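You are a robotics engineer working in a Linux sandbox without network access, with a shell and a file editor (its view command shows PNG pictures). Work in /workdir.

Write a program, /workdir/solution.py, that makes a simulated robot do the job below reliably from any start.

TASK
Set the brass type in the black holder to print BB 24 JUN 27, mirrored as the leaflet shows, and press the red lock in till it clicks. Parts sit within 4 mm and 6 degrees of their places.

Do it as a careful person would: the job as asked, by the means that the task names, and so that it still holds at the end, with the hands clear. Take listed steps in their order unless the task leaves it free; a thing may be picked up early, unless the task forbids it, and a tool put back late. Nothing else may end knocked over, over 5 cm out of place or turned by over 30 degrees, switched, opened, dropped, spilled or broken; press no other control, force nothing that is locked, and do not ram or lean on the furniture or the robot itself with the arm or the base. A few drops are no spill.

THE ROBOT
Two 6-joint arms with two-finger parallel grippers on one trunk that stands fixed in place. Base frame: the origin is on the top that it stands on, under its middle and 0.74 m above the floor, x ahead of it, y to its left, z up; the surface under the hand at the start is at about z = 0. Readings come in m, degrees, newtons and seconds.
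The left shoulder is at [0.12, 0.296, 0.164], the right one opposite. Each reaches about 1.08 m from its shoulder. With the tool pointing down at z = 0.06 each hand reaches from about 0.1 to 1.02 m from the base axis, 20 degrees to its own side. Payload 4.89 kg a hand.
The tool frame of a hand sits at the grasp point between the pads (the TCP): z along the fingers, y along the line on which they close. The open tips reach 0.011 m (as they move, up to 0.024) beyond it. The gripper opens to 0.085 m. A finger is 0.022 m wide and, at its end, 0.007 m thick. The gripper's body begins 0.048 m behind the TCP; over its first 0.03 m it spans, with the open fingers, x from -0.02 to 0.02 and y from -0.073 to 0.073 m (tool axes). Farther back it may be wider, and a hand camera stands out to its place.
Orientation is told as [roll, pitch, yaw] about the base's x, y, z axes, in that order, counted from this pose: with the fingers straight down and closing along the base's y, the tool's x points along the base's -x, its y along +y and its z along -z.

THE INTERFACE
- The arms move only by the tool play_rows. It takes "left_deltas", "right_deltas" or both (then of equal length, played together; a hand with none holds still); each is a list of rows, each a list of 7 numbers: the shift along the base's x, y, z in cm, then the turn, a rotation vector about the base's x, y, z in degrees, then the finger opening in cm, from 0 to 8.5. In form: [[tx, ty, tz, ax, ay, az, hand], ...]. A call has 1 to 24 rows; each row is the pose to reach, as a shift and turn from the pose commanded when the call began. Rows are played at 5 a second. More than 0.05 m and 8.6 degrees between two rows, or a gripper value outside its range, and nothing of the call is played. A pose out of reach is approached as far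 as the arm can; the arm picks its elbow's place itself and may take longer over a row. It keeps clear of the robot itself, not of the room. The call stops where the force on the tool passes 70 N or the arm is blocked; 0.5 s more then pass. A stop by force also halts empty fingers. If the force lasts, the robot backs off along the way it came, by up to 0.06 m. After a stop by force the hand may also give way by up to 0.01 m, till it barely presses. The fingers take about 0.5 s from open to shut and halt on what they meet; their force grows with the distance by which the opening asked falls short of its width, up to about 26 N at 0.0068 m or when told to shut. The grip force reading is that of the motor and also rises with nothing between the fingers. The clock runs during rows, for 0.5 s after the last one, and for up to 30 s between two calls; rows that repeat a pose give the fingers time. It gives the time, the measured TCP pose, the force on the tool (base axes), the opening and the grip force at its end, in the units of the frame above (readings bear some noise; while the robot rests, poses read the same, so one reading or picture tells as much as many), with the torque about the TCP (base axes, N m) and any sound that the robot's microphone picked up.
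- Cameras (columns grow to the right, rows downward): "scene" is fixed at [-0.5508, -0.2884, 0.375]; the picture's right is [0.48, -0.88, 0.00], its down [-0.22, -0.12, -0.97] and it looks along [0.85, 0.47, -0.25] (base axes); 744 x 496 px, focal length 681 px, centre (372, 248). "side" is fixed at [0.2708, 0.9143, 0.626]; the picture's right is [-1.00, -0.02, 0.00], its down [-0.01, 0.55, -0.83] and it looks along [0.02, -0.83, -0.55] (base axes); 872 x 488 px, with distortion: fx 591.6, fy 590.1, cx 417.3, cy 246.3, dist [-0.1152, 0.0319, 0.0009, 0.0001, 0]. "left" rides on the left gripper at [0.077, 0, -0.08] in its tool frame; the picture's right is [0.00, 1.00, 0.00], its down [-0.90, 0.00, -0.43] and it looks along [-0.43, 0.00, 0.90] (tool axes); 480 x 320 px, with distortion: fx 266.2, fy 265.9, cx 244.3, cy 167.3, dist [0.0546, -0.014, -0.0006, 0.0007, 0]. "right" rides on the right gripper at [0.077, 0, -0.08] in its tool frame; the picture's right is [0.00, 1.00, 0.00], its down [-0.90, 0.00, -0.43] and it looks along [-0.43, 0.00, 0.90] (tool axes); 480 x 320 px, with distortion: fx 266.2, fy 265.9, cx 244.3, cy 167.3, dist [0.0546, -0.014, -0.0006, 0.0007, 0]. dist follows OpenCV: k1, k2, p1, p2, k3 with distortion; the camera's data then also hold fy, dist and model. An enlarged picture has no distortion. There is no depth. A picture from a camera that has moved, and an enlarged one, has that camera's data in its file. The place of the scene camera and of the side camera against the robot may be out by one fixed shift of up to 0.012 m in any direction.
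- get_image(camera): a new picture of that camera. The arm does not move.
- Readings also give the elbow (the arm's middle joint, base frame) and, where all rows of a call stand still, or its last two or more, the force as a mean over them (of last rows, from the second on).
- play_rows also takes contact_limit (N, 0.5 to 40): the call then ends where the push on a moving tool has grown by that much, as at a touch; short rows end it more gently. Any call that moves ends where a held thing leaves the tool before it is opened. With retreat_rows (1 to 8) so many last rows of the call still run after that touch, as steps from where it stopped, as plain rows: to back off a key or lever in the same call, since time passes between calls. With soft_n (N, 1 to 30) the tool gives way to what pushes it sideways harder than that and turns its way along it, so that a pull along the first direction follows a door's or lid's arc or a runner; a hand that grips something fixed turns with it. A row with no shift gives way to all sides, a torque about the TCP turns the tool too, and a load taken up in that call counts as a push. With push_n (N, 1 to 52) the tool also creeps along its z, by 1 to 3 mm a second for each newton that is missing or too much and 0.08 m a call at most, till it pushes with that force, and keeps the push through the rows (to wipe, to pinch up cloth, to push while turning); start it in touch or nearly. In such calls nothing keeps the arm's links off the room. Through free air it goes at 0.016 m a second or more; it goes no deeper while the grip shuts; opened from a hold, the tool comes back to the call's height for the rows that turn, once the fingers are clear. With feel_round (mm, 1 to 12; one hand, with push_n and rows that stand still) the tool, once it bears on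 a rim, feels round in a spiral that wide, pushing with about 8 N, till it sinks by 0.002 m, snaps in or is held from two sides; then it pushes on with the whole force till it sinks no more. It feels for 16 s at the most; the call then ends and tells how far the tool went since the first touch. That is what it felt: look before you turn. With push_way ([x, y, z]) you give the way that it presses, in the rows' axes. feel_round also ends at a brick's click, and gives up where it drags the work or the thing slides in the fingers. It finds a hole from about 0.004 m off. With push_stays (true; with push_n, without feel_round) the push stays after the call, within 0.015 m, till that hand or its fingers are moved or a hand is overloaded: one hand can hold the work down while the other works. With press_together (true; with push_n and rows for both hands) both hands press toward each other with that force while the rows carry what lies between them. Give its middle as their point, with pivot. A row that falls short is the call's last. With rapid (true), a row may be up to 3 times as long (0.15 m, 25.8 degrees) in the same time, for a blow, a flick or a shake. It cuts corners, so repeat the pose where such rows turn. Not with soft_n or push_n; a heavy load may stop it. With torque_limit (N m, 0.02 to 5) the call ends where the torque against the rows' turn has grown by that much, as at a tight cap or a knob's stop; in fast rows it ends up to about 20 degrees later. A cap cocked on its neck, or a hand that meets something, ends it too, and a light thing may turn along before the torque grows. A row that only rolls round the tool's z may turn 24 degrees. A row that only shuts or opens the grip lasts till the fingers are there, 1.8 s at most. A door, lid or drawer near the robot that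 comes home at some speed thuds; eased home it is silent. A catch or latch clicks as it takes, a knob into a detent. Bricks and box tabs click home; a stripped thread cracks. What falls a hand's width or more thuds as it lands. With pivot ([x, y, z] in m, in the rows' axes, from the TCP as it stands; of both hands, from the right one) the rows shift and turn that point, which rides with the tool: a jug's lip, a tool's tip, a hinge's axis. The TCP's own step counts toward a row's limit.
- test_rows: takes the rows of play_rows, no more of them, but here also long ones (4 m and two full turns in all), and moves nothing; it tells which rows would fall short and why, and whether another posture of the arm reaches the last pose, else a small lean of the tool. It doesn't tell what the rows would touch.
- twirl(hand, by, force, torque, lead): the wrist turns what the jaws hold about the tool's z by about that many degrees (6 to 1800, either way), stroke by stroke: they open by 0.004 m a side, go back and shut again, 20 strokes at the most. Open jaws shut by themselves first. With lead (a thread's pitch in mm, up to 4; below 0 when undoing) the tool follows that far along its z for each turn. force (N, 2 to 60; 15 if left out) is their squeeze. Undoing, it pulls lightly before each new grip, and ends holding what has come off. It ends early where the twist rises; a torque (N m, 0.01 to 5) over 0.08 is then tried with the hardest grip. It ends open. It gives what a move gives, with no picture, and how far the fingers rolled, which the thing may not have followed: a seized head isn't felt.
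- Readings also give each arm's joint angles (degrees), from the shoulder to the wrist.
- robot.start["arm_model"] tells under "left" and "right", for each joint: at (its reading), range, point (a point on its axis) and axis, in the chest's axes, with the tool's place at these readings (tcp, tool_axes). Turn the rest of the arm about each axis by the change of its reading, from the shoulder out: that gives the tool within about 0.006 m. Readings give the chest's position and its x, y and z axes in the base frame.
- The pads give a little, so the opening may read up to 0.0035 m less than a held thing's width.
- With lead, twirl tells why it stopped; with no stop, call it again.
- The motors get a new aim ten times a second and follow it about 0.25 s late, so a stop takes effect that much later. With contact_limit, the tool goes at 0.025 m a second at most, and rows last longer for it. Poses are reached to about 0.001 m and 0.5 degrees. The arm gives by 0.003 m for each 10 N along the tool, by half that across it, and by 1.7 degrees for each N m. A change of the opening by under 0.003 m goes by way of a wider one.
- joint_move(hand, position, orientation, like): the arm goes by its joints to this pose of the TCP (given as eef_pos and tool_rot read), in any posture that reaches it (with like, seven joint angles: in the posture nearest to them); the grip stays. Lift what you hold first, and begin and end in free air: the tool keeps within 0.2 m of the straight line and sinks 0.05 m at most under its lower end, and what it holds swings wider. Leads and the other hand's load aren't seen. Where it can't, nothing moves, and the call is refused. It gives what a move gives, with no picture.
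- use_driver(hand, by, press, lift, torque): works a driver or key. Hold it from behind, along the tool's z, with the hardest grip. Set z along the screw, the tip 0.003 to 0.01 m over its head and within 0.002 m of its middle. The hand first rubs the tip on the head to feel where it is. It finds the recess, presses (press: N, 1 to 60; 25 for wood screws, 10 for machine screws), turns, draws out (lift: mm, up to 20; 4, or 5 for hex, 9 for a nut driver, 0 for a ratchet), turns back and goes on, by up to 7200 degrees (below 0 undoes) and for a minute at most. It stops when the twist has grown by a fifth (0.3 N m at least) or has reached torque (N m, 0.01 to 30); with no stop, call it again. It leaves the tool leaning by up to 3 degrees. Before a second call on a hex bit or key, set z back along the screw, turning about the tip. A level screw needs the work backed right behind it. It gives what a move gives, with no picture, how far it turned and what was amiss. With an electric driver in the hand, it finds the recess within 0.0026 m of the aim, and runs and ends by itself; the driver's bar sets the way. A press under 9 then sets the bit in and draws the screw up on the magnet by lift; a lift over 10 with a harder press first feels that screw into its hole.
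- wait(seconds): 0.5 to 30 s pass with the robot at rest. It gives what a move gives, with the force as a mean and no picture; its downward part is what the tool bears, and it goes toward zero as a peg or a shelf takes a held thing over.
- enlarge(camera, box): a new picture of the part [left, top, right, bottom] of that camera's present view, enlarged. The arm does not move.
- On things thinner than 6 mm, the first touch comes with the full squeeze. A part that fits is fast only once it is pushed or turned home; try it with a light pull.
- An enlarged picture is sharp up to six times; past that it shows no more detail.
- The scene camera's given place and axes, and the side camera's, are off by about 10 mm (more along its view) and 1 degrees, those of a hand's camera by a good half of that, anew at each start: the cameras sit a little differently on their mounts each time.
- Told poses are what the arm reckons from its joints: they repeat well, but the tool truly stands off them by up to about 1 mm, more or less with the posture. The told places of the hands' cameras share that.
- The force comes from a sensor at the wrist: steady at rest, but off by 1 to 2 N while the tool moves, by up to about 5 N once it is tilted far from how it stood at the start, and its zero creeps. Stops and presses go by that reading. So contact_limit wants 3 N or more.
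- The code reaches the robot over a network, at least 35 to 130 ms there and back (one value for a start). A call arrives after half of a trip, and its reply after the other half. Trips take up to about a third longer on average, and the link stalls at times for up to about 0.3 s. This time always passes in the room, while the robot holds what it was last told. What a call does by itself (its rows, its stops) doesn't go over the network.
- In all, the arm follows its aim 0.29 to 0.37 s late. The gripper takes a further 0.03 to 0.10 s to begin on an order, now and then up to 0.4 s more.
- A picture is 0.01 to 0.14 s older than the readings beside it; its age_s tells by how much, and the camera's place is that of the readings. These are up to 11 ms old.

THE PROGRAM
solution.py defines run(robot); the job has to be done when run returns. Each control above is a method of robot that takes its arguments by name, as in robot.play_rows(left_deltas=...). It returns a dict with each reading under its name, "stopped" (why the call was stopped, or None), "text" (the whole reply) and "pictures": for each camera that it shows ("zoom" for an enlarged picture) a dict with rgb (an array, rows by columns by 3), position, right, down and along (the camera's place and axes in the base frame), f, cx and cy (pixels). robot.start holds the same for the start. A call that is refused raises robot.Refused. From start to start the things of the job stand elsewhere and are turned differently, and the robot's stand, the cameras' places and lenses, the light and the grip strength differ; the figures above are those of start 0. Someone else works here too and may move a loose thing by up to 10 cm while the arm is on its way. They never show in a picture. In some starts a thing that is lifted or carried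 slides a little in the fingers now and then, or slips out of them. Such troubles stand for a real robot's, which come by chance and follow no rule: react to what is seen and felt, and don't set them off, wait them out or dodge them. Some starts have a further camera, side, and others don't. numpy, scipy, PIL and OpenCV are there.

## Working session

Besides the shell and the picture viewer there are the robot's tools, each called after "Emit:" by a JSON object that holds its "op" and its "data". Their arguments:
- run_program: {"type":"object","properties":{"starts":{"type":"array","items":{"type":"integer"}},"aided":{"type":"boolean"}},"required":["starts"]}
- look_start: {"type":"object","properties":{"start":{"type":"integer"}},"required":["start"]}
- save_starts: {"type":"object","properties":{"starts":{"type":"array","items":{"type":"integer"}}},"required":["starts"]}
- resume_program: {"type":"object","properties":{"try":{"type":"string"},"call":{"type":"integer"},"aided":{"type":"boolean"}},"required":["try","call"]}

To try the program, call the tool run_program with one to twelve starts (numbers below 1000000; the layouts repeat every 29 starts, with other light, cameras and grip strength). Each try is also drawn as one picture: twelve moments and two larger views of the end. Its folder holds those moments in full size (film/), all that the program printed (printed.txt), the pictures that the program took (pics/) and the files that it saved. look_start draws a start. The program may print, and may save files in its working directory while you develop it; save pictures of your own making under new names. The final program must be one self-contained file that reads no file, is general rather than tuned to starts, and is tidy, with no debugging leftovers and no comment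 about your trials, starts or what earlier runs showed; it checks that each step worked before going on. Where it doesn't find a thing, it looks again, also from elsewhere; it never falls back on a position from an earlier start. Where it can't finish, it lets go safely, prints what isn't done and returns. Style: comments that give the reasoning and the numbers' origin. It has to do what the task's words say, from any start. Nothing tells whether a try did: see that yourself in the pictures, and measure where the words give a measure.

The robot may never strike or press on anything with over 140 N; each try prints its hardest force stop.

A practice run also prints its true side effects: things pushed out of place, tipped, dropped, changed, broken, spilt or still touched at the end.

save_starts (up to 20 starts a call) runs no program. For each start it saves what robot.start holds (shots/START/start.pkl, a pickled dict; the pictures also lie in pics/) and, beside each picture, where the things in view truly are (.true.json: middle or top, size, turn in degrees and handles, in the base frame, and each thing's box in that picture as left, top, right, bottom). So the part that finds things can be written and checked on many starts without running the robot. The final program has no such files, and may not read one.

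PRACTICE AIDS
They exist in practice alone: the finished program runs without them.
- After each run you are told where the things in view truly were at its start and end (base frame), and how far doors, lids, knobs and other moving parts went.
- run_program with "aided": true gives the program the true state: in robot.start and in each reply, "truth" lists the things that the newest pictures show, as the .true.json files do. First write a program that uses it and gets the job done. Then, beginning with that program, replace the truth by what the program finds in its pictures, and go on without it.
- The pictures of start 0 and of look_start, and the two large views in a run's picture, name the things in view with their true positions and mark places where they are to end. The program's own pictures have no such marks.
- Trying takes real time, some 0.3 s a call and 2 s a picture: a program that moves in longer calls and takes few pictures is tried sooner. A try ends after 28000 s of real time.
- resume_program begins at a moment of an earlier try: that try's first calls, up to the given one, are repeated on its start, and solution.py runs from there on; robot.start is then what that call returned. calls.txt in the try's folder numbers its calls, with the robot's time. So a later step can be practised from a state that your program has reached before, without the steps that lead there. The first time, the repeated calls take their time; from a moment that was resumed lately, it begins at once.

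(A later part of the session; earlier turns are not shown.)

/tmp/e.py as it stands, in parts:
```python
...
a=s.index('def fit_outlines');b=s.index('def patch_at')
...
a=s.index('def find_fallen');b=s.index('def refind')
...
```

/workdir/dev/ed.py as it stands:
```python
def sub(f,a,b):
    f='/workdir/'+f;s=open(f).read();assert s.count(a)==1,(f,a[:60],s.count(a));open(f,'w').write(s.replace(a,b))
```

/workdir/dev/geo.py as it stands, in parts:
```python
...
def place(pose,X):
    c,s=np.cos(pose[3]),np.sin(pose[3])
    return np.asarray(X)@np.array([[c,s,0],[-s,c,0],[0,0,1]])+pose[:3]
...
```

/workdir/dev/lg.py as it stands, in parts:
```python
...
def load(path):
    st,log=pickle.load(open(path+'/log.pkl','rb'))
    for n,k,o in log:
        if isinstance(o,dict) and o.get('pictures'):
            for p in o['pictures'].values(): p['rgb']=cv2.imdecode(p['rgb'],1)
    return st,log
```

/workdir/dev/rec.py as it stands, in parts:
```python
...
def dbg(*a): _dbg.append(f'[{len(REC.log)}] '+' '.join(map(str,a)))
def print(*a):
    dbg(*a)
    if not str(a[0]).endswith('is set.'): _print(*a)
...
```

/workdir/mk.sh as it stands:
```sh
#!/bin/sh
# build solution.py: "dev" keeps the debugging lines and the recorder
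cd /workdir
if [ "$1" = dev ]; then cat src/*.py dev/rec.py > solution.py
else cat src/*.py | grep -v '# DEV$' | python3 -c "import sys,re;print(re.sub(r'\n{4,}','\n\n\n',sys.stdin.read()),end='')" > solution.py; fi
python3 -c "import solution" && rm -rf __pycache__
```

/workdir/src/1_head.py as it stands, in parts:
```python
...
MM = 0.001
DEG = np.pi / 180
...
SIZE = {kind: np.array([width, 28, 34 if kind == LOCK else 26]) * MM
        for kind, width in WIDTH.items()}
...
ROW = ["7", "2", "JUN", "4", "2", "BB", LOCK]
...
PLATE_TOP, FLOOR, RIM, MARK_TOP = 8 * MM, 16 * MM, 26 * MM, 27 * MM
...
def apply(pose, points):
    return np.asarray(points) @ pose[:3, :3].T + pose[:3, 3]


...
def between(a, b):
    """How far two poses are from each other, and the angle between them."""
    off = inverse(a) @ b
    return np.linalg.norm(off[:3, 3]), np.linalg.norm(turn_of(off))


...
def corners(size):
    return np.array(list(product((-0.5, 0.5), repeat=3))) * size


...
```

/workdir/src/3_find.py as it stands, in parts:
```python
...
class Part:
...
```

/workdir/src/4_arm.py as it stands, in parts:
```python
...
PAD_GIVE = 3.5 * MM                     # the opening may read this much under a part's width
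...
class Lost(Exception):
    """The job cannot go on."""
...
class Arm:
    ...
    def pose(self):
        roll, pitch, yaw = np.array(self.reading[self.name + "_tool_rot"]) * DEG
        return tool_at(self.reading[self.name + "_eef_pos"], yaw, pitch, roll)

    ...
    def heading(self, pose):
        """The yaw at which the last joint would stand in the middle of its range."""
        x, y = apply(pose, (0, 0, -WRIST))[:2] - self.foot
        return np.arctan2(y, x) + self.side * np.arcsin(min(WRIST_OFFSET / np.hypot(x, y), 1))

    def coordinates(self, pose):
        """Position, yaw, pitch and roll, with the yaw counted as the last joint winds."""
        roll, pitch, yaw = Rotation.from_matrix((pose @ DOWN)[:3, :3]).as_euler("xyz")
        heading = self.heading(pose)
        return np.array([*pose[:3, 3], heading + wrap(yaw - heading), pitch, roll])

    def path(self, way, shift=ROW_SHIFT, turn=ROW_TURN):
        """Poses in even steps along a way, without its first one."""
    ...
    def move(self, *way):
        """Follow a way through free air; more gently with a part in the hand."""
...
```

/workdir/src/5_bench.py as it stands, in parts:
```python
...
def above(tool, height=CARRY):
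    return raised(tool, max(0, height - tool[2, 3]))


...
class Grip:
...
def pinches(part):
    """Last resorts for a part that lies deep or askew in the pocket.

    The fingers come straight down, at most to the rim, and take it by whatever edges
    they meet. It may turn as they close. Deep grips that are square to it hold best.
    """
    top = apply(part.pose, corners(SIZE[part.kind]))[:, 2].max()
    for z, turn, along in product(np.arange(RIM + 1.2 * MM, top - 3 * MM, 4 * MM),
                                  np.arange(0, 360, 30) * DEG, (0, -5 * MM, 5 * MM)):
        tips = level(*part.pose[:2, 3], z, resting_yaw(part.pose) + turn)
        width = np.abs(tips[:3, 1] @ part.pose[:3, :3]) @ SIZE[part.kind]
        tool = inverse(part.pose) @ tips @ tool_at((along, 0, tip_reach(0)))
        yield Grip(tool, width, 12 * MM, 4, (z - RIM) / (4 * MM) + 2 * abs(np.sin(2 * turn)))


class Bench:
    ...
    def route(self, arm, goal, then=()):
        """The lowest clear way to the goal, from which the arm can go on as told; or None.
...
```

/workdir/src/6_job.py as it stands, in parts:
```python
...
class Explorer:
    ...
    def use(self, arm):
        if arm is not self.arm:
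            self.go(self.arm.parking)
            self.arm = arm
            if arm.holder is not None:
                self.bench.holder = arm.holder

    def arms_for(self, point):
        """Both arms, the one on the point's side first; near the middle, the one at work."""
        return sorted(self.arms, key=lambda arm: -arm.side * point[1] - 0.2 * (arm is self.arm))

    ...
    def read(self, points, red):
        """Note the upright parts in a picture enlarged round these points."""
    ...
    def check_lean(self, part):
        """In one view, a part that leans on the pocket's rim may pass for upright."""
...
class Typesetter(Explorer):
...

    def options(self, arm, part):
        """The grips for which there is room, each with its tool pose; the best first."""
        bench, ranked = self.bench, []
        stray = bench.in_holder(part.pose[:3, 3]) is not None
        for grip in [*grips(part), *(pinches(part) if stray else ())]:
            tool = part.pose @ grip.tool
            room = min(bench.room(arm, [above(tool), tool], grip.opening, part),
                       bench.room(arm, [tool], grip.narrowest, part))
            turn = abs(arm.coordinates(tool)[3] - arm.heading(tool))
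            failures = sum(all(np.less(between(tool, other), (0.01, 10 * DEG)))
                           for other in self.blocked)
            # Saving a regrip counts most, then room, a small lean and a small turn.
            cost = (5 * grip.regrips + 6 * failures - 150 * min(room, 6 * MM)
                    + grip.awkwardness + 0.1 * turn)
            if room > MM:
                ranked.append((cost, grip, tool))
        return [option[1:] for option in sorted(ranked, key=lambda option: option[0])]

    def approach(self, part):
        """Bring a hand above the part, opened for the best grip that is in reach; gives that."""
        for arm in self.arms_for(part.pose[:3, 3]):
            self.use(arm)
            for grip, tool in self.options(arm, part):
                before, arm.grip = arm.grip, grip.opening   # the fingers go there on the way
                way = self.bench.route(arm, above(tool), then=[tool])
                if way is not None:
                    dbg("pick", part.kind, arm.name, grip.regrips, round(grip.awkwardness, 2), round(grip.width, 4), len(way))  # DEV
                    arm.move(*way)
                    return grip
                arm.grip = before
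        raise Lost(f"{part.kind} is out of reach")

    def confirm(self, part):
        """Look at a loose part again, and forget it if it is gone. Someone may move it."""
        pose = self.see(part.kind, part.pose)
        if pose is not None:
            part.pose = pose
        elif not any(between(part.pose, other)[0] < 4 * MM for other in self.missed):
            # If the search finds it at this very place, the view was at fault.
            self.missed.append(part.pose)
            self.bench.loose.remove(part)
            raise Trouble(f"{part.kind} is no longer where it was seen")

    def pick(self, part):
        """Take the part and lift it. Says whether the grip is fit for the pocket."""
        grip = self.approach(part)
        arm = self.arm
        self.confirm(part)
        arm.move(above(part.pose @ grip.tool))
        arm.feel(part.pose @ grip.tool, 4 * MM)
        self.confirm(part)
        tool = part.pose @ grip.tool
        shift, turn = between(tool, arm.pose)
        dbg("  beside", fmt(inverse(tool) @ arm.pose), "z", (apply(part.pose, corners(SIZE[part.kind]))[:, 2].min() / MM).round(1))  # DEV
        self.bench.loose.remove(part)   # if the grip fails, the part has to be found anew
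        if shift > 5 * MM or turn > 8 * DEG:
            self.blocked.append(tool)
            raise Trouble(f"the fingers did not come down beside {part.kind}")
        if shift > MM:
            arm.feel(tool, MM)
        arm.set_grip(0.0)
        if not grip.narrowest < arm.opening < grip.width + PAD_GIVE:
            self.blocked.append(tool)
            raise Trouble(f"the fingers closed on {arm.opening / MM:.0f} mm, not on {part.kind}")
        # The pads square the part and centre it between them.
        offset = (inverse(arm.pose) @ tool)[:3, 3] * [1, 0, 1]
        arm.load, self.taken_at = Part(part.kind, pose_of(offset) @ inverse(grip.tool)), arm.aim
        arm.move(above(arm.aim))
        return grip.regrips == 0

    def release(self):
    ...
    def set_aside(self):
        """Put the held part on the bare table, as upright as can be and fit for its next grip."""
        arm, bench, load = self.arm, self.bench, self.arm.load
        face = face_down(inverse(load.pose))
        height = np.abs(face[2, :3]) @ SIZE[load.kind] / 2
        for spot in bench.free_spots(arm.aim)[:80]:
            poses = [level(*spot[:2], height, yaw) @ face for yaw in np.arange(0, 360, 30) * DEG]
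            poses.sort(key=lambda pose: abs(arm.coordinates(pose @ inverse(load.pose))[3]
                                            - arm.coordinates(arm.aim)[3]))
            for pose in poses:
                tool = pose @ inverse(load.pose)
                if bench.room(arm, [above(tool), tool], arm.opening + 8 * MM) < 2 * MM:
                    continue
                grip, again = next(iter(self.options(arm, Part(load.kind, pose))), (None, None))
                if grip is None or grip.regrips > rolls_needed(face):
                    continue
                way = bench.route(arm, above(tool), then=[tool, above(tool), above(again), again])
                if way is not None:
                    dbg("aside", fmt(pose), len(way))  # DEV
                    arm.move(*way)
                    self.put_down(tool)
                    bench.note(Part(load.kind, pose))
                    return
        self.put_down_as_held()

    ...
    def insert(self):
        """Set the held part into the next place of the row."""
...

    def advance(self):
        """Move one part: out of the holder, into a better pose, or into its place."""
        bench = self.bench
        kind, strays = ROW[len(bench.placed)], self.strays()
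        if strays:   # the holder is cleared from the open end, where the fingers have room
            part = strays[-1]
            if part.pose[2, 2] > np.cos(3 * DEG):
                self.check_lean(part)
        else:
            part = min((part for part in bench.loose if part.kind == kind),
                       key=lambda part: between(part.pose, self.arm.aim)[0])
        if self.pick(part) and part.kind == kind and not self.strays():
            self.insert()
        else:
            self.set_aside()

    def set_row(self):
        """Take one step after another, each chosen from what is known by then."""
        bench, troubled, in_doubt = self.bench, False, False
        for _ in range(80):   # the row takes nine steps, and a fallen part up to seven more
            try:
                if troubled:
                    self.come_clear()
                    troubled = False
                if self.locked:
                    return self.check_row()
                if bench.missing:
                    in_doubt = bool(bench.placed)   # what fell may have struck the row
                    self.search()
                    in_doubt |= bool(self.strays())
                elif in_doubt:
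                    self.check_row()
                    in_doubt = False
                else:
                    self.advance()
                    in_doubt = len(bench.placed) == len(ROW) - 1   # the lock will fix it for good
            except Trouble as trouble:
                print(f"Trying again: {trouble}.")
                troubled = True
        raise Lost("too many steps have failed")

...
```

Emit:
{"op": "run_program", "data": {"starts": [1015,1016,1017,1018,1019,1020,1021,1022,1023,1024]}}

```text
start 1015: the program ran to its end; ended at 305 s after 253 calls; force stops 0; side effects: none; picture: runs/033_start1015/film.png
truly, at the start (base frame, m): figure seven type slug middle [0.443, 0.42, 0.013], turned -11.0 degrees; figure two type slug middle [0.393, 0.058, 0.013], turned 21.0 degrees; june type slug middle [0.161, -0.105, 0.013], turned 28.0 degrees; figure four type slug middle [0.066, 0.122, 0.013], turned 112.0 degrees; figure two type slug middle [0.219, 0.083, 0.013], turned -107.0 degrees; best before type slug middle [0.481, -0.217, 0.013], turned -19.0 degrees; type lock middle [0.205, 0.035, 0.017], turned -59.0 degrees; leaflet middle [0.595, 0.078, 0.133], turned -106.0 degrees; figure three type slug middle [0.36, 0.27, 0.018], turned -92.0 degrees; july type slug middle [0.29, -0.225, 0.018], turned -88.0 degrees; january type slug middle [0.36, -0.315, 0.018], turned -87.0 degrees; word tray middle [0.325, -0.27, 0.006], turned -90.0 degrees; figure five type slug middle [0.29, 0.335, 0.018], turned -88.0 degrees; figure tray middle [0.325, 0.27, 0.006], turned -90.0 degrees
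truly, at the end (base frame, m): figure seven type slug middle [0.325, 0.073, 0.029], turned -90.0 degrees; figure two type slug middle [0.325, 0.056, 0.029], turned -90.0 degrees; june type slug middle [0.325, 0.026, 0.029], turned -90.0 degrees; figure two type slug middle [0.325, -0.021, 0.029], turned -90.0 degrees; best before type slug middle [0.325, -0.044, 0.029], turned -90.0 degrees; type lock middle [0.325, -0.071, 0.033], turned 90.0 degrees; figure five type slug middle [0.29, 0.335, 0.018], turned -88.0 degrees; january type slug middle [0.36, -0.315, 0.018], turned -87.0 degrees; figure three type slug middle [0.36, 0.27, 0.018], turned -92.0 degrees
The holder prints BB 24 JUN 27 and the lock has clicked.

start 1016: the program ran to its end; ended at 362 s after 293 calls; force stops 0; side effects: none; picture: runs/033_start1016/film.png
truly, at the start (base frame, m): figure seven type slug middle [0.371, -0.131, 0.013], turned -165.0 degrees; figure two type slug middle [0.14, 0.104, 0.013], turned 155.0 degrees; june type slug middle [0.109, -0.048, 0.013], turned 132.0 degrees; figure four type slug middle [0.083, 0.117, 0.013], turned -155.0 degrees; figure two type slug middle [0.365, 0.002, 0.013], turned 76.0 degrees; best before type slug middle [0.358, -0.073, 0.013], turned -122.0 degrees; type lock middle [0.074, -0.115, 0.017], turned 1.0 degrees; leaflet middle [0.511, 0.065, 0.133], turned -93.0 degrees; figure three type slug middle [0.31, 0.22, 0.018], turned -92.0 degrees; january type slug middle [0.31, -0.365, 0.018], turned -87.0 degrees
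truly, at the end (base frame, m): figure seven type slug middle [0.275, 0.023, 0.029], turned -90.0 degrees; figure two type slug middle [0.275, -0.071, 0.029], turned -90.0 degrees; june type slug middle [0.275, -0.024, 0.029], turned -90.0 degrees; figure four type slug middle [0.275, -0.054, 0.029], turned -90.0 degrees; figure two type slug middle [0.275, 0.006, 0.029], turned -90.0 degrees; best before type slug middle [0.275, -0.094, 0.029], turned -90.0 degrees; type lock middle [0.275, -0.121, 0.033], turned -90.0 degrees; january type slug middle [0.31, -0.365, 0.018], turned -87.0 degrees; word tray middle [0.275, -0.32, 0.006], turned -90.0 degrees
Trying again: 2 slipped out of the fingers.
Trying again: JUN slipped out of the fingers.
The holder prints BB 24 JUN 27 and the lock has clicked.

start 1017: the program ran to its end; ended at 326 s after 375 calls; force stops 0; side effects: none; picture: runs/033_start1017/film.png
truly, at the start (base frame, m): figure seven type slug middle [0.21, 0.143, 0.013], turned 19.0 degrees; figure two type slug middle [0.416, 0.144, 0.013], turned -109.0 degrees; june type slug middle [0.332, -0.201, 0.018], turned 88.0 degrees; figure four type slug middle [0.184, 0.334, 0.013], turned -158.0 degrees; figure two type slug middle [0.387, 0.31, 0.018], turned 131.0 degrees; best before type slug middle [0.215, -0.165, 0.013], turned 174.0 degrees; type lock middle [0.429, 0.027, 0.017], turned -137.0 degrees; leaflet middle [0.632, 0.1, 0.133], turned -82.0 degrees; figure three type slug middle [0.417, 0.365, 0.018], turned -88.0 degrees; january type slug middle [0.418, -0.2, 0.018], turned -76.0 degrees; figure tray middle [0.383, 0.362, 0.006], turned -86.0 degrees; figure five type slug middle [0.343, 0.424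, 0.018], turned -84.0 degrees; word tray middle [0.375, -0.163, 0.006], turned -79.0 degrees; july type slug middle [0.332, -0.125, 0.018], turned -77.0 degrees
truly, at the end (base frame, m): figure seven type slug middle [0.325, 0.173, 0.029], turned -90.0 degrees; figure two type slug middle [0.325, 0.156, 0.029], turned -90.0 degrees; june type slug middle [0.325, 0.126, 0.029], turned -90.0 degrees; figure four type slug middle [0.325, 0.096, 0.029], turned -90.0 degrees; figure two type slug middle [0.325, 0.08, 0.029], turned -90.0 degrees; best before type slug middle [0.325, 0.056, 0.029], turned -90.0 degrees; type lock middle [0.325, 0.029, 0.033], turned 90.0 degrees; figure five type slug middle [0.343, 0.424, 0.018], turned -84.0 degrees; figure three type slug middle [0.417, 0.365, 0.018], turned -88.0 degrees; figure tray middle [0.383, 0.362, 0.006], turned -86.0 degrees
The holder prints BB 24 JUN 27 and the lock has clicked.

start 1018: the program ran to its end; ended at 356 s after 351 calls; force stops 0; side effects: none; picture: runs/033_start1018/film.png
truly, at the start (base frame, m): figure seven type slug middle [0.442, 0.348, 0.013], turned -152.0 degrees; figure two type slug middle [0.435, 0.135, 0.013], turned -97.0 degrees; june type slug middle [0.443, 0.054, 0.013], turned 53.0 degrees; figure four type slug middle [0.191, 0.287, 0.018], turned 148.0 degrees; figure two type slug middle [0.196, 0.041, 0.013], turned -179.0 degrees; best before type slug middle [0.099, -0.2, 0.013], turned 47.0 degrees; type lock middle [0.144, 0.001, 0.017], turned -174.0 degrees; figure three type slug middle [0.297, 0.347, 0.018], turned -114.0 degrees; figure five type slug middle [0.257, 0.433, 0.018], turned -110.0 degrees; leaflet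 middle [0.607, 0.2, 0.133], turned -95.0 degrees; figure tray middle [0.264, 0.36, 0.006], turned -112.0 degrees; january type slug middle [0.36, -0.215, 0.018], turned -87.0 degrees; july type slug middle [0.29, -0.125, 0.018], turned -88.0 degrees; word tray middle [0.325, -0.17, 0.006], turned -90.0 degrees
truly, at the end (base frame, m): figure seven type slug middle [0.325, 0.173, 0.029], turned -90.0 degrees; figure two type slug middle [0.325, 0.156, 0.029], turned -90.0 degrees; june type slug middle [0.325, 0.126, 0.029], turned -90.0 degrees; figure four type slug middle [0.325, 0.096, 0.029], turned -90.0 degrees; figure two type slug middle [0.325, 0.079, 0.029], turned -90.0 degrees; best before type slug middle [0.325, 0.055, 0.029], turned -90.0 degrees; type lock middle [0.325, 0.029, 0.033], turned 90.0 degrees; figure five type slug middle [0.257, 0.433, 0.018], turned -110.0 degrees; figure three type slug middle [0.297, 0.347, 0.018], turned -114.0 degrees; figure tray middle [0.264, 0.36, 0.006], turned -112.0 degrees
Trying again: 2 is no longer where it was seen.
The holder prints BB 24 JUN 27 and the lock has clicked.

start 1019: the program ran to its end; ended at 335 s after 267 calls; force stops 0; side effects: none; picture: runs/033_start1019/film.png
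truly, at the start (base frame, m): figure seven type slug middle [0.338, 0.103, 0.013], turned -142.0 degrees; figure two type slug middle [0.385, 0.206, 0.018], turned -54.0 degrees; june type slug middle [0.187, -0.069, 0.013], turned -83.0 degrees; figure four type slug middle [0.397, 0.06, 0.013], turned 131.0 degrees; figure two type slug middle [0.083, -0.044, 0.013], turned -96.0 degrees; best before type slug middle [0.094, -0.174, 0.013], turned -117.0 degrees; type lock middle [0.137, -0.027, 0.017], turned 22.0 degrees; figure three type slug middle [0.364, 0.253, 0.018], turned -93.0 degrees; leaflet middle [0.555, -0.109, 0.133], turned -97.0 degrees; january type slug middle [0.36, -0.365, 0.018], turned -87.0 degrees; figure tray middle [0.329, 0.254, 0.006], turned -91.0 degrees; figure five type slug middle [0.296, 0.32, 0.018], turned -89.0 degrees
truly, at the end (base frame, m): figure seven type slug middle [0.325, 0.023, 0.029], turned -90.0 degrees; figure two type slug middle [0.325, 0.006, 0.029], turned -90.0 degrees; june type slug middle [0.325, -0.024, 0.029], turned -90.0 degrees; figure four type slug middle [0.325, -0.054, 0.029], turned -90.0 degrees; figure two type slug middle [0.325, -0.07, 0.029], turned -90.0 degrees; best before type slug middle [0.325, -0.094, 0.029], turned -90.0 degrees; type lock middle [0.325, -0.121, 0.033], turned -90.0 degrees; january type slug middle [0.36, -0.365, 0.018], turned -87.0 degrees; figure five type slug middle [0.296, 0.32, 0.018], turned -89.0 degrees; word tray middle [0.325, -0.32, 0.006], turned -90.0 degrees
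The holder prints BB 24 JUN 27 and the lock has clicked.

start 1020: the program ran to its end; ended at 389 s after 320 calls; force stops 0; side effects: none; picture: runs/033_start1020/film.png
truly, at the start (base frame, m): figure seven type slug middle [0.149, -0.048, 0.013], turned -86.0 degrees; figure two type slug middle [0.209, 0.01, 0.013], turned -175.0 degrees; june type slug middle [0.165, -0.182, 0.013], turned 135.0 degrees; figure four type slug middle [0.437, 0.077, 0.013], turned 153.0 degrees; figure two type slug middle [0.434, -0.029, 0.013], turned 80.0 degrees; best before type slug middle [0.445, -0.175, 0.013], turned 133.0 degrees; type lock middle [0.14, 0.072, 0.017], turned 63.0 degrees; leaflet middle [0.602, 0.068, 0.133], turned -97.0 degrees; figure three type slug middle [0.36, 0.32, 0.018], turned -92.0 degrees; figure tray middle [0.325, 0.32, 0.006], turned -90.0 degrees; figure five type slug middle [0.29, 0.385, 0.018], turned -88.0 degrees; january type slug middle [0.36, -0.265, 0.018], turned -87.0 degrees
truly, at the end (base frame, m): figure seven type slug middle [0.325, 0.123, 0.029], turned -90.0 degrees; figure two type slug middle [0.325, 0.106, 0.029], turned -90.0 degrees; june type slug middle [0.325, 0.076, 0.029], turned -90.0 degrees; figure four type slug middle [0.325, 0.046, 0.029], turned -90.0 degrees; figure two type slug middle [0.325, 0.029, 0.029], turned -90.0 degrees; best before type slug middle [0.325, 0.006, 0.029], turned -90.0 degrees; type lock middle [0.325, -0.021, 0.033], turned -90.0 degrees; figure five type slug middle [0.29, 0.385, 0.018], turned -88.0 degrees; figure three type slug middle [0.36, 0.32, 0.018], turned -92.0 degrees; figure tray middle [0.325, 0.32, 0.006], turned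 -90.0 degrees
Trying again: 4 slipped out of the fingers.
The holder prints BB 24 JUN 27 and the lock has clicked.

start 1021: the program ran to its end; ended at 302 s after 244 calls; force stops 0; side effects: none; picture: runs/033_start1021/film.png
truly, at the start (base frame, m): figure seven type slug middle [0.539, 0.083, 0.013], turned -114.0 degrees; figure two type slug middle [0.369, 0.097, 0.018], turned -86.0 degrees; june type slug middle [0.083, -0.142, 0.013], turned -26.0 degrees; figure four type slug middle [0.209, -0.136, 0.013], turned -154.0 degrees; figure two type slug middle [0.191, 0.085, 0.013], turned 142.0 degrees; best before type slug middle [0.186, 0.032, 0.013], turned -177.0 degrees; type lock middle [0.258, -0.128, 0.017], turned -110.0 degrees; leaflet middle [0.594, -0.221, 0.133], turned -82.0 degrees; figure three type slug middle [0.36, 0.17, 0.018], turned -92.0 degrees; january type slug middle [0.36, -0.415, 0.018], turned -87.0 degrees; figure tray middle [0.325, 0.17, 0.006], turned -90.0 degrees; word tray middle [0.325, -0.37, 0.006], turned -90.0 degrees; figure five type slug middle [0.29, 0.235, 0.018], turned -88.0 degrees; july type slug middle [0.29, -0.325, 0.018], turned -88.0 degrees
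truly, at the end (base frame, m): figure seven type slug middle [0.325, -0.027, 0.029], turned -90.0 degrees; figure two type slug middle [0.325, -0.044, 0.029], turned -90.0 degrees; june type slug middle [0.325, -0.074, 0.029], turned -90.0 degrees; figure four type slug middle [0.325, -0.104, 0.029], turned -90.0 degrees; figure two type slug middle [0.325, -0.12, 0.029], turned -90.0 degrees; best before type slug middle [0.325, -0.144, 0.029], turned -90.0 degrees; type lock middle [0.325, -0.171, 0.033], turned 90.0 degrees; january type slug middle [0.36, -0.415, 0.018], turned -87.0 degrees; word tray middle [0.325, -0.37, 0.006], turned -90.0 degrees; july type slug middle [0.29, -0.325, 0.018], turned -88.0 degrees
The holder prints BB 24 JUN 27 and the lock has clicked.

start 1022: the program ran to its end; ended at 120 s after 108 calls; force stops 0; side effects: none; picture: runs/033_start1022/film.png
truly, at the start (base frame, m): figure seven type slug middle [0.22, -0.093, 0.013], turned -74.0 degrees; figure two type slug middle [0.485, 0.383, 0.013], turned -132.0 degrees; june type slug middle [0.107, -0.069, 0.013], turned -72.0 degrees; figure four type slug middle [0.157, -0.026, 0.013], turned -9.0 degrees; figure two type slug middle [0.422, -0.054, 0.013], turned -117.0 degrees; best before type slug middle [0.245, -0.357, 0.013], turned 151.0 degrees; type lock middle [0.422, 0.047, 0.017], turned -132.0 degrees; leaflet middle [0.596, 0.103, 0.133], turned -78.0 degrees; figure three type slug middle [0.36, 0.27, 0.018], turned -92.0 degrees; figure tray middle [0.325, 0.27, 0.006], turned -90.0 degrees; january type slug middle [0.386, -0.329, 0.018], turned -67.0 degrees; figure five type slug middle [0.29, 0.335, 0.018], turned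 -88.0 degrees; word tray middle [0.338, -0.299, 0.006], turned -70.0 degrees
truly, at the end (base frame, m): figure seven type slug middle [0.133, -0.038, 0.013], turned -135.0 degrees; figure two type slug middle [0.485, 0.383, 0.013], turned -132.0 degrees; june type slug middle [0.107, -0.069, 0.013], turned -71.0 degrees; figure four type slug middle [0.158, -0.024, 0.013], turned -12.0 degrees; figure two type slug middle [0.422, -0.054, 0.013], turned -117.0 degrees; best before type slug middle [0.245, -0.357, 0.013], turned 151.0 degrees; type lock middle [0.422, 0.047, 0.017], turned -132.0 degrees; january type slug middle [0.386, -0.329, 0.018], turned -67.0 degrees; figure five type slug middle [0.29, 0.335, 0.018], turned -88.0 degrees; word tray middle [0.338, -0.299, 0.006], turned -70.0 degrees; figure three type slug middle [0.36, 0.27, 0.018], turned -92.0 degrees
Trying again: 7 slipped out of the fingers.
Giving up: 7 is out of reach.
Not done: still to be set are 7, 2, JUN, 4, 2, BB, lock.

start 1023: the program ran to its end; ended at 384 s after 582 calls; force stops 0; side effects: none; picture: runs/033_start1023/film.png
truly, at the start (base frame, m): figure seven type slug middle [0.461, 0.352, 0.013], turned -26.0 degrees; figure two type slug middle [0.211, 0.035, 0.013], turned -126.0 degrees; june type slug middle [0.42, 0.085, 0.013], turned -156.0 degrees; figure four type slug middle [0.404, 0.153, 0.013], turned -105.0 degrees; figure two type slug middle [0.137, 0.241, 0.013], turned 128.0 degrees; best before type slug middle [0.17, -0.326, 0.013], turned 73.0 degrees; type lock middle [0.138, -0.122, 0.017], turned -11.0 degrees; leaflet middle [0.607, 0.168, 0.133], turned -96.0 degrees; figure three type slug middle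 [0.36, 0.37, 0.018], turned -92.0 degrees; figure five type slug middle [0.29, 0.435, 0.018], turned -88.0 degrees; figure tray middle [0.325, 0.37, 0.006], turned -90.0 degrees; july type slug middle [0.29, -0.125, 0.018], turned -88.0 degrees; word tray middle [0.325, -0.17, 0.006], turned -90.0 degrees; january type slug middle [0.36, -0.215, 0.018], turned -87.0 degrees
truly, at the end (base frame, m): figure seven type slug middle [0.325, 0.173, 0.029], turned -90.0 degrees; figure two type slug middle [0.325, 0.156, 0.029], turned -90.0 degrees; june type slug middle [0.325, 0.126, 0.029], turned -90.0 degrees; figure four type slug middle [0.325, 0.096, 0.029], turned -90.0 degrees; figure two type slug middle [0.325, 0.079, 0.029], turned -90.0 degrees; best before type slug middle [0.325, 0.056, 0.029], turned -90.0 degrees; type lock middle [0.325, 0.029, 0.033], turned -90.0 degrees; figure five type slug middle [0.29, 0.435, 0.018], turned -88.0 degrees; figure three type slug middle [0.36, 0.37, 0.018], turned -92.0 degrees; figure tray middle [0.325, 0.37, 0.006], turned -90.0 degrees
Trying again: 7 is no longer where it was seen.
Trying again: 7 is no longer where it was seen.
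Trying again: BB slipped out of the fingers.
The holder prints BB 24 JUN 27 and the lock has clicked.

start 1024: the program ran to its end; ended at 367 s after 317 calls; force stops 0; side effects: none; picture: runs/033_start1024/film.png
truly, at the start (base frame, m): figure seven type slug middle [0.43, 0.213, 0.013], turned 103.0 degrees; figure two type slug middle [0.269, 0.368, 0.018], turned -131.0 degrees; june type slug middle [0.039, -0.136, 0.013], turned 45.0 degrees; figure four type slug middle [0.064, 0.108, 0.013], turned -171.0 degrees; figure two type slug middle [0.164, 0.083, 0.013], turned 108.0 degrees; best before type slug middle [0.433, -0.121, 0.013], turned -40.0 degrees; type lock middle [0.132, -0.064, 0.017], turned 107.0 degrees; leaflet middle [0.595, 0.017, 0.133], turned -89.0 degrees; january type slug middle [0.31, -0.315, 0.018], turned -87.0 degrees
truly, at the end (base frame, m): figure seven type slug middle [0.275, 0.073, 0.029], turned -90.0 degrees; figure two type slug middle [0.275, -0.021, 0.029], turned -90.0 degrees; june type slug middle [0.275, 0.026, 0.029], turned -90.0 degrees; figure four type slug middle [0.275, -0.004, 0.029], turned -90.0 degrees; figure two type slug middle [0.275, 0.056, 0.029], turned -90.0 degrees; best before type slug middle [0.275, -0.044, 0.029], turned -90.0 degrees; type lock middle [0.275, -0.071, 0.033], turned -90.0 degrees; january type slug middle [0.31, -0.315, 0.018], turned -87.0 degrees; figure five type slug middle [0.197, 0.381, 0.018], turned -88.0 degrees; figure three type slug middle [0.267, 0.316, 0.018], turned -92.0 degrees
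Trying again: 4 is no longer where it was seen.
The holder prints BB 24 JUN 27 and the lock has clicked.
```

```bash
cd /workdir; ls runs/033_start1022/pics | tail -8; cat runs/033_start1022/printed.txt; tail -32 runs/033_start1022/calls.txt | tr '\n' ';'; python3 - <<'E'
import cv2,glob,numpy as np
f=sorted(glob.glob('/workdir/runs/033_start1022/pics/*zoom*.png'))[-6:]
print(f)
ims=[cv2.resize(cv2.imread(x),(480,320)) for x in f]
cv2.imwrite('/tmp/a.png',np.vstack([np.hstack(ims[:3]),np.hstack(ims[3:])]))
E
```

```text
105_zoom.json
105_zoom.png
108_zoom.json
108_zoom.png
120_zoom.json
120_zoom.png
121_zoom.json
121_zoom.png
Trying again: 7 slipped out of the fingers.
Giving up: 7 is out of reach.
Not done: still to be set are 7, 2, JUN, 4, 2, BB, lock.
77 86.8 s play_rows;78 86.9 s enlarge;79 87.0 s enlarge;80 87.5 s test_rows;81 89.3 s play_rows;82 89.5 s enlarge;83 89.6 s enlarge;84 90.2 s test_rows;85 92.3 s play_rows;86 92.4 s enlarge;87 92.8 s test_rows;88 95.6 s play_rows;89 95.7 s enlarge;90 96.7 s play_rows;91 100.5 s play_rows;92 100.6 s enlarge;93 102.5 s play_rows;94 103.9 s play_rows;95 104.0 s test_rows;96 105.1 s play_rows;97 106.8 s play_rows;98 107.8 s play_rows;99 110.0 s play_rows;100 110.1 s test_rows;101 111.7 s play_rows;102 111.8 s enlarge;103 111.9 s enlarge;104 113.4 s test_rows;105 117.8 s play_rows;106 118.9 s play_rows;107 119.0 s test_rows;108 119.9 s play_rows;['/workdir/runs/033_start1022/pics/098_zoom.png', '/workdir/runs/033_start1022/pics/101_zoom.png', '/workdir/runs/033_start1022/pics/105_zoom.png', '/workdir/runs/033_start1022/pics/108_zoom.png', '/workdir/runs/033_start1022/pics/120_zoom.png', '/workdir/runs/033_start1022/pics/121_zoom.png']
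```

View /tmp/a.png

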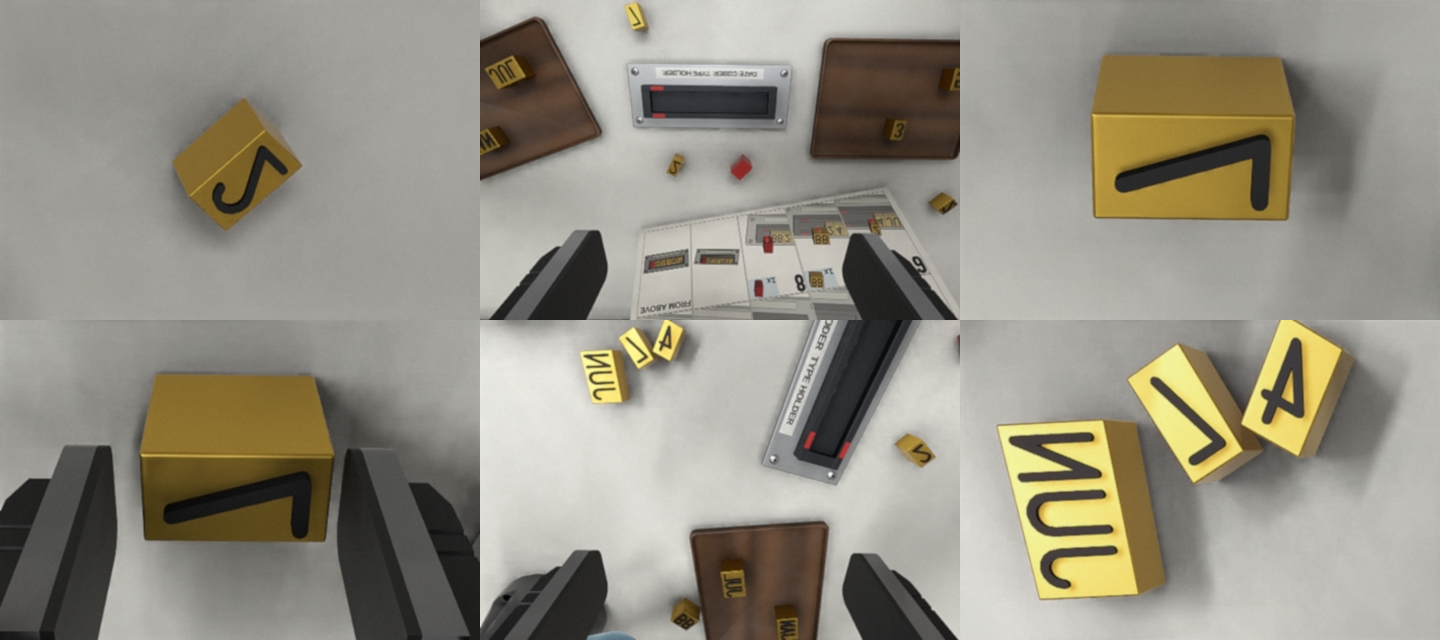

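```bash
cd /workdir; python3 - <<'E'
import sys; sys.path.insert(0,'dev')
from ed import sub
sub('src/5_bench.py','''    """Last resorts for a part that lies deep or askew in the pocket.

    The fingers come straight down, at most to the rim, and take it by whatever edges
    they meet. It may turn as they close. Deep grips that are square to it hold best.
    """
    top = apply(part.pose, corners(SIZE[part.kind]))[:, 2].max()
    for z, turn, along in product(np.arange(RIM + 1.2 * MM, top - 3 * MM, 4 * MM),
                                  np.arange(0, 360, 30) * DEG, (0, -5 * MM, 5 * MM)):
''','''    """Last resorts for a part that lies askew in the pocket or close among others.

    The fingers come straight down and take it by whatever edges they meet; it may turn as
    they close. Deep grips that are square to it hold best.
    """
    top = apply(part.pose, corners(SIZE[part.kind]))[:, 2].max()
    step = 4 * MM
    heights = np.arange(RIM + 1.2 * MM - 4 * step, top - 3 * MM, step)   # one just clears the rim
    for z, turn, along in product(heights, np.arange(0, 360, 30) * DEG, (0, -5 * MM, 5 * MM)):
''')
sub('src/5_bench.py','''        yield Grip(tool, width, 12 * MM, 4, (z - RIM) / (4 * MM) + 2 * abs(np.sin(2 * turn)))
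''','''        yield Grip(tool, width, SIZE["2"][0] - PAD_GIVE, regrips=4,
                   awkwardness=z / step + 2 * abs(np.sin(2 * turn)))
''')
s=open('src/6_job.py').read()
a=s.index('    def options(self');b=s.index('    def confirm(self')
s=s[:a]+'''    def options(self, arm, part):
        """The grips for which there is room, each with its tool pose; the best first."""
        for family in (grips, pinches):
            ranked = []
            for grip in family(part):
                tool = part.pose @ grip.tool
                room = min(self.bench.room(arm, [above(tool), tool], grip.opening, part),
                           self.bench.room(arm, [tool], grip.narrowest, part))
                turn = abs(arm.coordinates(tool)[3] - arm.heading(tool))
                failures = sum(all(np.less(between(tool, other), (0.01, 10 * DEG)))
                               for other in self.blocked)
                # Saving a regrip counts most, then room, an easy grip and a small turn.
                cost = (5 * grip.regrips + 6 * failures - 150 * min(room, 6 * MM)
                        + grip.awkwardness + 0.1 * turn)
                if room > MM and failures < 3:
                    ranked.append((cost, grip, tool))
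            yield from (option[1:] for option in sorted(ranked, key=lambda option: option[0]))

    def approach(self, part):
        """Bring a hand above the part, opened for the best grip in reach. Gives that, or None."""
        for arm in self.arms_for(part.pose[:3, 3]):
            self.use(arm)
            for grip, tool in self.options(arm, part):
                before, arm.grip = arm.grip, grip.opening   # the fingers go there on the way
                way = self.bench.route(arm, above(tool), then=[tool])
                if way is not None:
                    dbg("pick", part.kind, arm.name, grip.regrips, round(grip.awkwardness, 2), round(grip.width, 4), len(way))  # DEV
                    arm.move(*way)
                    return grip
                arm.grip = before
        return None

'''+s[b:]
open('src/6_job.py','w').write(s)
sub('src/6_job.py','''    def pick(self, part):
        """Take the part and lift it. Says whether the grip is fit for the pocket."""
        grip = self.approach(part)
        arm = self.arm
''','''    def pick(self, part, grip):
        """From above the part, take it and lift it."""
        arm = self.arm
''')
sub('src/6_job.py','''        arm.move(above(arm.aim))
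        return grip.regrips == 0
''','''        arm.move(above(arm.aim))
''')
sub('src/6_job.py','next(iter(self.options(arm, Part(load.kind, pose))), (None, None))','next(self.options(arm, Part(load.kind, pose)), (None, None))')
s=open('src/6_job.py').read()
a=s.index('    def advance(self');b=s.index('    def set_row(self')
s=s[:a]+'''    def next_part(self):
        """The part to take next. The holder is cleared first, from its open end."""
        strays = self.strays()
        if not strays:
            kind = ROW[len(self.bench.placed)]
            return min((part for part in self.bench.loose if part.kind == kind),
                       key=lambda part: between(part.pose, self.arm.aim)[0])
        if strays[-1].pose[2, 2] > np.cos(3 * DEG):
            self.check_lean(strays[-1])
        return strays[-1]

    def advance(self):
        """Move one part: out of the way, into a better pose, or into its place."""
        bench, wanted = self.bench, self.next_part()
        # Where the wanted part is hemmed in, its neighbours go first. The spare slugs stay.
        near = {part: between(part.pose, wanted.pose)[0] for part in bench.loose}
        for part in sorted(near, key=near.get):
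            if near[part] < 0.07 and part.kind in ROW and (grip := self.approach(part)):
                self.pick(part, grip)
                if grip.regrips or part.kind != ROW[len(bench.placed)] or self.strays():
                    return self.set_aside()
                return self.insert()
        raise Lost(f"{wanted.kind} is out of reach")

'''+s[b:]
open('src/6_job.py','w').write(s)
E
./mk.sh dev
```

```text
(no output)
```

Emit:
{"op": "run_program", "data": {"starts": [1022,1023]}}

```text
start 1022: the program ran to its end; ended at 499 s after 444 calls; force stops 0; side effects: none; picture: runs/034_start1022/film.png
truly, at the start (base frame, m): figure seven type slug middle [0.22, -0.093, 0.013], turned -74.0 degrees; figure two type slug middle [0.485, 0.383, 0.013], turned -132.0 degrees; june type slug middle [0.107, -0.069, 0.013], turned -72.0 degrees; figure four type slug middle [0.157, -0.026, 0.013], turned -9.0 degrees; figure two type slug middle [0.422, -0.054, 0.013], turned -117.0 degrees; best before type slug middle [0.245, -0.357, 0.013], turned 151.0 degrees; type lock middle [0.422, 0.047, 0.017], turned -132.0 degrees; leaflet middle [0.596, 0.103, 0.133], turned -78.0 degrees; figure three type slug middle [0.36, 0.27, 0.018], turned -92.0 degrees; figure tray middle [0.325, 0.27, 0.006], turned -90.0 degrees; january type slug middle [0.386, -0.329, 0.018], turned -67.0 degrees; figure five type slug middle [0.29, 0.335, 0.018], turned -88.0 degrees; word tray middle [0.338, -0.299, 0.006], turned -70.0 degrees
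truly, at the end (base frame, m): figure seven type slug middle [0.325, 0.073, 0.029], turned -90.0 degrees; figure two type slug middle [0.325, -0.02, 0.029], turned -90.0 degrees; june type slug middle [0.325, 0.026, 0.029], turned -90.0 degrees; figure four type slug middle [0.325, -0.004, 0.029], turned -90.0 degrees; figure two type slug middle [0.325, 0.056, 0.029], turned -90.0 degrees; best before type slug middle [0.325, -0.044, 0.029], turned -90.0 degrees; type lock middle [0.325, -0.071, 0.033], turned 90.0 degrees; january type slug middle [0.381, -0.329, 0.018], turned -68.0 degrees; figure five type slug middle [0.29, 0.335, 0.018], turned -88.0 degrees; word tray middle [0.336, -0.298, 0.006], turned -70.0 degrees; figure three type slug middle [0.36, 0.27, 0.018], turned -92.0 degrees
Trying again: 2 is no longer where it was seen.
Trying again: 2 slipped out of the fingers.
Trying again: BB slipped out of the fingers.
The holder prints BB 24 JUN 27 and the lock has clicked.
calls 444 cpu 24.9 time 498.7

start 1023: the program ran to its end; ended at 585 s after 689 calls; force stops 0; side effects: none; picture: runs/034_start1023/film.png
truly, at the start (base frame, m): figure seven type slug middle [0.461, 0.352, 0.013], turned -26.0 degrees; figure two type slug middle [0.211, 0.035, 0.013], turned -126.0 degrees; june type slug middle [0.42, 0.085, 0.013], turned -156.0 degrees; figure four type slug middle [0.404, 0.153, 0.013], turned -105.0 degrees; figure two type slug middle [0.137, 0.241, 0.013], turned 128.0 degrees; best before type slug middle [0.17, -0.326, 0.013], turned 73.0 degrees; type lock middle [0.138, -0.122, 0.017], turned -11.0 degrees; leaflet middle [0.607, 0.168, 0.133], turned -96.0 degrees; figure three type slug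 middle [0.36, 0.37, 0.018], turned -92.0 degrees; figure five type slug middle [0.29, 0.435, 0.018], turned -88.0 degrees; figure tray middle [0.325, 0.37, 0.006], turned -90.0 degrees; july type slug middle [0.29, -0.125, 0.018], turned -88.0 degrees; word tray middle [0.325, -0.17, 0.006], turned -90.0 degrees; january type slug middle [0.36, -0.215, 0.018], turned -87.0 degrees
truly, at the end (base frame, m): figure seven type slug middle [0.325, 0.172, 0.029], turned -90.0 degrees; figure two type slug middle [0.325, 0.156, 0.029], turned -90.0 degrees; june type slug middle [0.325, 0.126, 0.029], turned -90.0 degrees; figure four type slug middle [0.325, 0.096, 0.029], turned -90.0 degrees; figure two type slug middle [0.325, 0.079, 0.029], turned -90.0 degrees; best before type slug middle [0.325, 0.056, 0.029], turned -90.0 degrees; type lock middle [0.325, 0.029, 0.033], turned -90.0 degrees; figure five type slug middle [0.29, 0.435, 0.018], turned -88.0 degrees; figure three type slug middle [0.36, 0.37, 0.018], turned -92.0 degrees; figure tray middle [0.325, 0.37, 0.006], turned -90.0 degrees
Trying again: 7 is no longer where it was seen.
Trying again: 7 slipped out of the fingers.
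Trying again: 7 is no longer where it was seen.
Trying again: 7 slipped out of the fingers.
Trying again: 7 slipped out of the fingers.
Trying again: 2 is no longer where it was seen.
The holder prints BB 24 JUN 27 and the lock has clicked.
calls 689 cpu 37.4 time 584.9
```

Emit:
{"op": "resume_program", "data": {"try": "033_start1022", "call": 101}}

```text
start 1022: the program ran to its end; ended at 514 s after 360 calls; force stops 0; side effects: none; picture: runs/035_start1022/film.png
truly, at the start (base frame, m): figure seven type slug middle [0.22, -0.093, 0.013], turned -74.0 degrees; figure two type slug middle [0.485, 0.383, 0.013], turned -132.0 degrees; june type slug middle [0.107, -0.069, 0.013], turned -72.0 degrees; figure four type slug middle [0.157, -0.026, 0.013], turned -9.0 degrees; figure two type slug middle [0.422, -0.054, 0.013], turned -117.0 degrees; best before type slug middle [0.245, -0.357, 0.013], turned 151.0 degrees; type lock middle [0.422, 0.047, 0.017], turned -132.0 degrees; leaflet middle [0.596, 0.103, 0.133], turned -78.0 degrees; figure three type slug middle [0.36, 0.27, 0.018], turned -92.0 degrees; figure tray middle [0.325, 0.27, 0.006], turned -90.0 degrees; january type slug middle [0.386, -0.329, 0.018], turned -67.0 degrees; figure five type slug middle [0.29, 0.335, 0.018], turned -88.0 degrees; word tray middle [0.338, -0.299, 0.006], turned -70.0 degrees
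truly, at the end (base frame, m): figure seven type slug middle [0.325, 0.073, 0.029], turned -90.0 degrees; figure two type slug middle [0.325, -0.02, 0.029], turned -90.0 degrees; june type slug middle [0.325, 0.026, 0.029], turned -90.0 degrees; figure four type slug middle [0.325, -0.004, 0.029], turned -90.0 degrees; figure two type slug middle [0.325, 0.056, 0.029], turned -90.0 degrees; best before type slug middle [0.325, -0.044, 0.029], turned -90.0 degrees; type lock middle [0.325, -0.071, 0.033], turned 90.0 degrees; january type slug middle [0.386, -0.329, 0.018], turned -67.0 degrees; figure five type slug middle [0.29, 0.335, 0.018], turned -88.0 degrees; word tray middle [0.337, -0.299, 0.006], turned -70.0 degrees; figure three type slug middle [0.36, 0.27, 0.018], turned -92.0 degrees
The holder prints BB 24 JUN 27 and the lock has clicked.
calls 358 cpu 22.5 time 514.0
```

```bash
cd /workdir; sed -n '/pick 7/,/  at 7/p' runs/034_start1023/dev.txt | grep -v 'evidence\|holder' | cut -c1-140 | head -60; grep -n 'pick BB\|beside' runs/034_start1022/dev.txt | tail -7 | cut -c1-150
```

```text
[89] pick 7 left 0 0.0 0.028 3
[91]   refind 7 score 0.57 4
[91] Trying again: 7 is no longer where it was seen.
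[92] search ['7']
[97]   found 7 ([461.43, 351.92, 13.53], [0.18, 0.39, -25.55])
[97]   unread []
[98] pick 7 left 0 0.0 0.028 3
[100]   refind 7 0.95 0.96 ([-0.1, 0.15, 0.32], [-0.03, 0.01, -0.63])
[103]   refind 7 0.9 1.0 ([0.38, 0.02, -0.7], [0.01, -0.07, 0.19])
[103]   beside ([0.08, 0.0, -0.48], [-0.14, -0.15, 0.12]) z 0.1
[108]   refind 7 0.87 0.89 ([-1.82, 1.06, 0.45], [0.21, -0.27, 0.19])
[111] Trying again: 7 slipped out of the fingers.
[113] search ['7']
[118]   unread [(False, [328.0, 166.0])]
[140]   fallen 7 7 [0.3, 0.3, 0.3, 0.61, 0.61]
[140]   fallen 7 ([325.37, 170.89, 29.98], [68.95, -69.8, -69.8]) [-1.    0.01  0.  ]
[144]   refind 7 score 0.55 7
[145] pick 7 left 2 0.0 0.016 3
[147]   refind 7 score 0.65 4
[147] Trying again: 7 is no longer where it was seen.
[148] search ['7']
[153]   unread [(False, [329.0, 172.0])]
[176]   fallen 7 7 [0.33, 0.33, 0.34, 0.64, 0.65]
[176]   fallen 7 ([325.5, 170.69, 29.9], [69.15, -69.49, -69.49]) [-1.  0.  0.]
[180]   refind 7 score 0.56 7
[181] pick 7 left 2 0.0 0.016 3
[183]   refind 7 score 0.64 4
[186]   refind 7 score 0.54 2
[186]   beside ([-0.4, -0.28, -0.0], [-0.1, 0.2, -0.18]) z 15.9
[189] aside ([240.0, 120.0, 14.0], [69.28, -69.28, -69.28]) 3
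[190] Trying again: 7 slipped out of the fingers.
[192] search ['7']
[197]   unread [(False, [257.0, 162.0])]
[220]   fallen 7 7 [0.23, 0.23, 0.73, 0.77, 1.03]
[220]   fallen 7 ([261.01, 161.25, 8.06], [-4.9, -89.9, -4.9]) [-0.99  0.11  0.  ]
[248] pick 7 left 2 0.0 0.028 3
[251]   refind 7 0.93 0.74 ([0.92, -0.31, 0.13], [-0.14, 0.29, -0.0])
[254]   refind 7 0.83 0.97 ([-0.9, 0.11, -0.19], [0.05, 0.16, 0.24])
[254]   beside ([0.12, -0.01, -1.42], [-0.14, -0.35, -0.03]) z -0.1
[257] Trying again: 7 slipped out of the fingers.
[259] search ['7']
[264]   unread [(False, [253.0, 166.0])]
[287]   fallen 7 7 [0.26, 0.26, 0.82, 0.82, 1.2]
[287]   fallen 7 ([253.02, 163.56, 8.03], [-9.01, -89.67, -9.01]) [-0.98  0.2   0.  ]
[315] pick 7 left 2 0.0 0.028 3
[317]   refind 7 0.93 0.74 ([0.8, -0.38, 0.1], [-0.1, 0.29, -0.0])
[320]   refind 7 0.82 0.97 ([-0.42, 0.09, -0.31], [-0.06, 0.14, 0.23])
[320]   beside ([0.17, -0.32, -0.79], [-0.22, 0.08, -0.03]) z 0.3
[323] aside ([240.0, 120.0, 8.0], [0.0, -90.0, 0.0]) 3
[326]   stands ([-0.07, -0.2, -0.51], [-0.1, -0.2, -0.1]) [ 0.4 -0.7  0.8]
[329] pick 7 left 1 0.79 0.028 3
[331]   refind 7 0.92 1.0 ([0.71, 0.4, 0.77], [-0.0, 0.13, -0.08])
[334]   refind 7 0.97 1.0 ([-0.3, -0.27, -0.02], [0.1, -0.67, -0.03])
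[334]   beside ([-0.16, 0.44, -0.43], [0.07, 0.44, -0.08]) z 0.3
[337] aside ([240.0, 120.0, 13.0], [0.0, 0.0, 0.0]) 3
[340]   stands ([-0.28, 0.2, -0.06], [0.26, -0.1, 0.14]) [-0.1  1.6  0.5]
[343] pick 7 left 0 0.0 0.028 3
[345]   refind 7 0.94 1.0 ([0.62, 0.06, 0.94], [0.06, 0.43, 0.2])
[348]   refind 7 0.9 1.0 ([0.45, -0.07, -0.65], [-0.0, -0.07, 0.02])
[348]   beside ([0.72, 0.32, -0.34], [-0.25, 0.34, 0.22]) z 0.2
121:[276]   beside ([0.26, 0.31, -0.78], [0.9, 0.3, -0.99]) z -0.8
127:[290]   beside ([0.24, 0.14, 0.02], [0.14, -0.25, 0.13]) z 0.4
134:[361] pick BB right 1 0.26 0.03 3
137:[366]   beside ([-0.09, -0.13, -0.78], [0.21, 0.23, -0.03]) z -0.4
154:[386] pick BB right 0 0.0 0.028 3
157:[391]   beside ([0.26, -0.2, -0.63], [0.01, 0.17, -0.02]) z -0.2
179:[419]   beside ([0.14, -0.04, -0.48], [-0.07, -0.67, -0.09]) z -0.7
```

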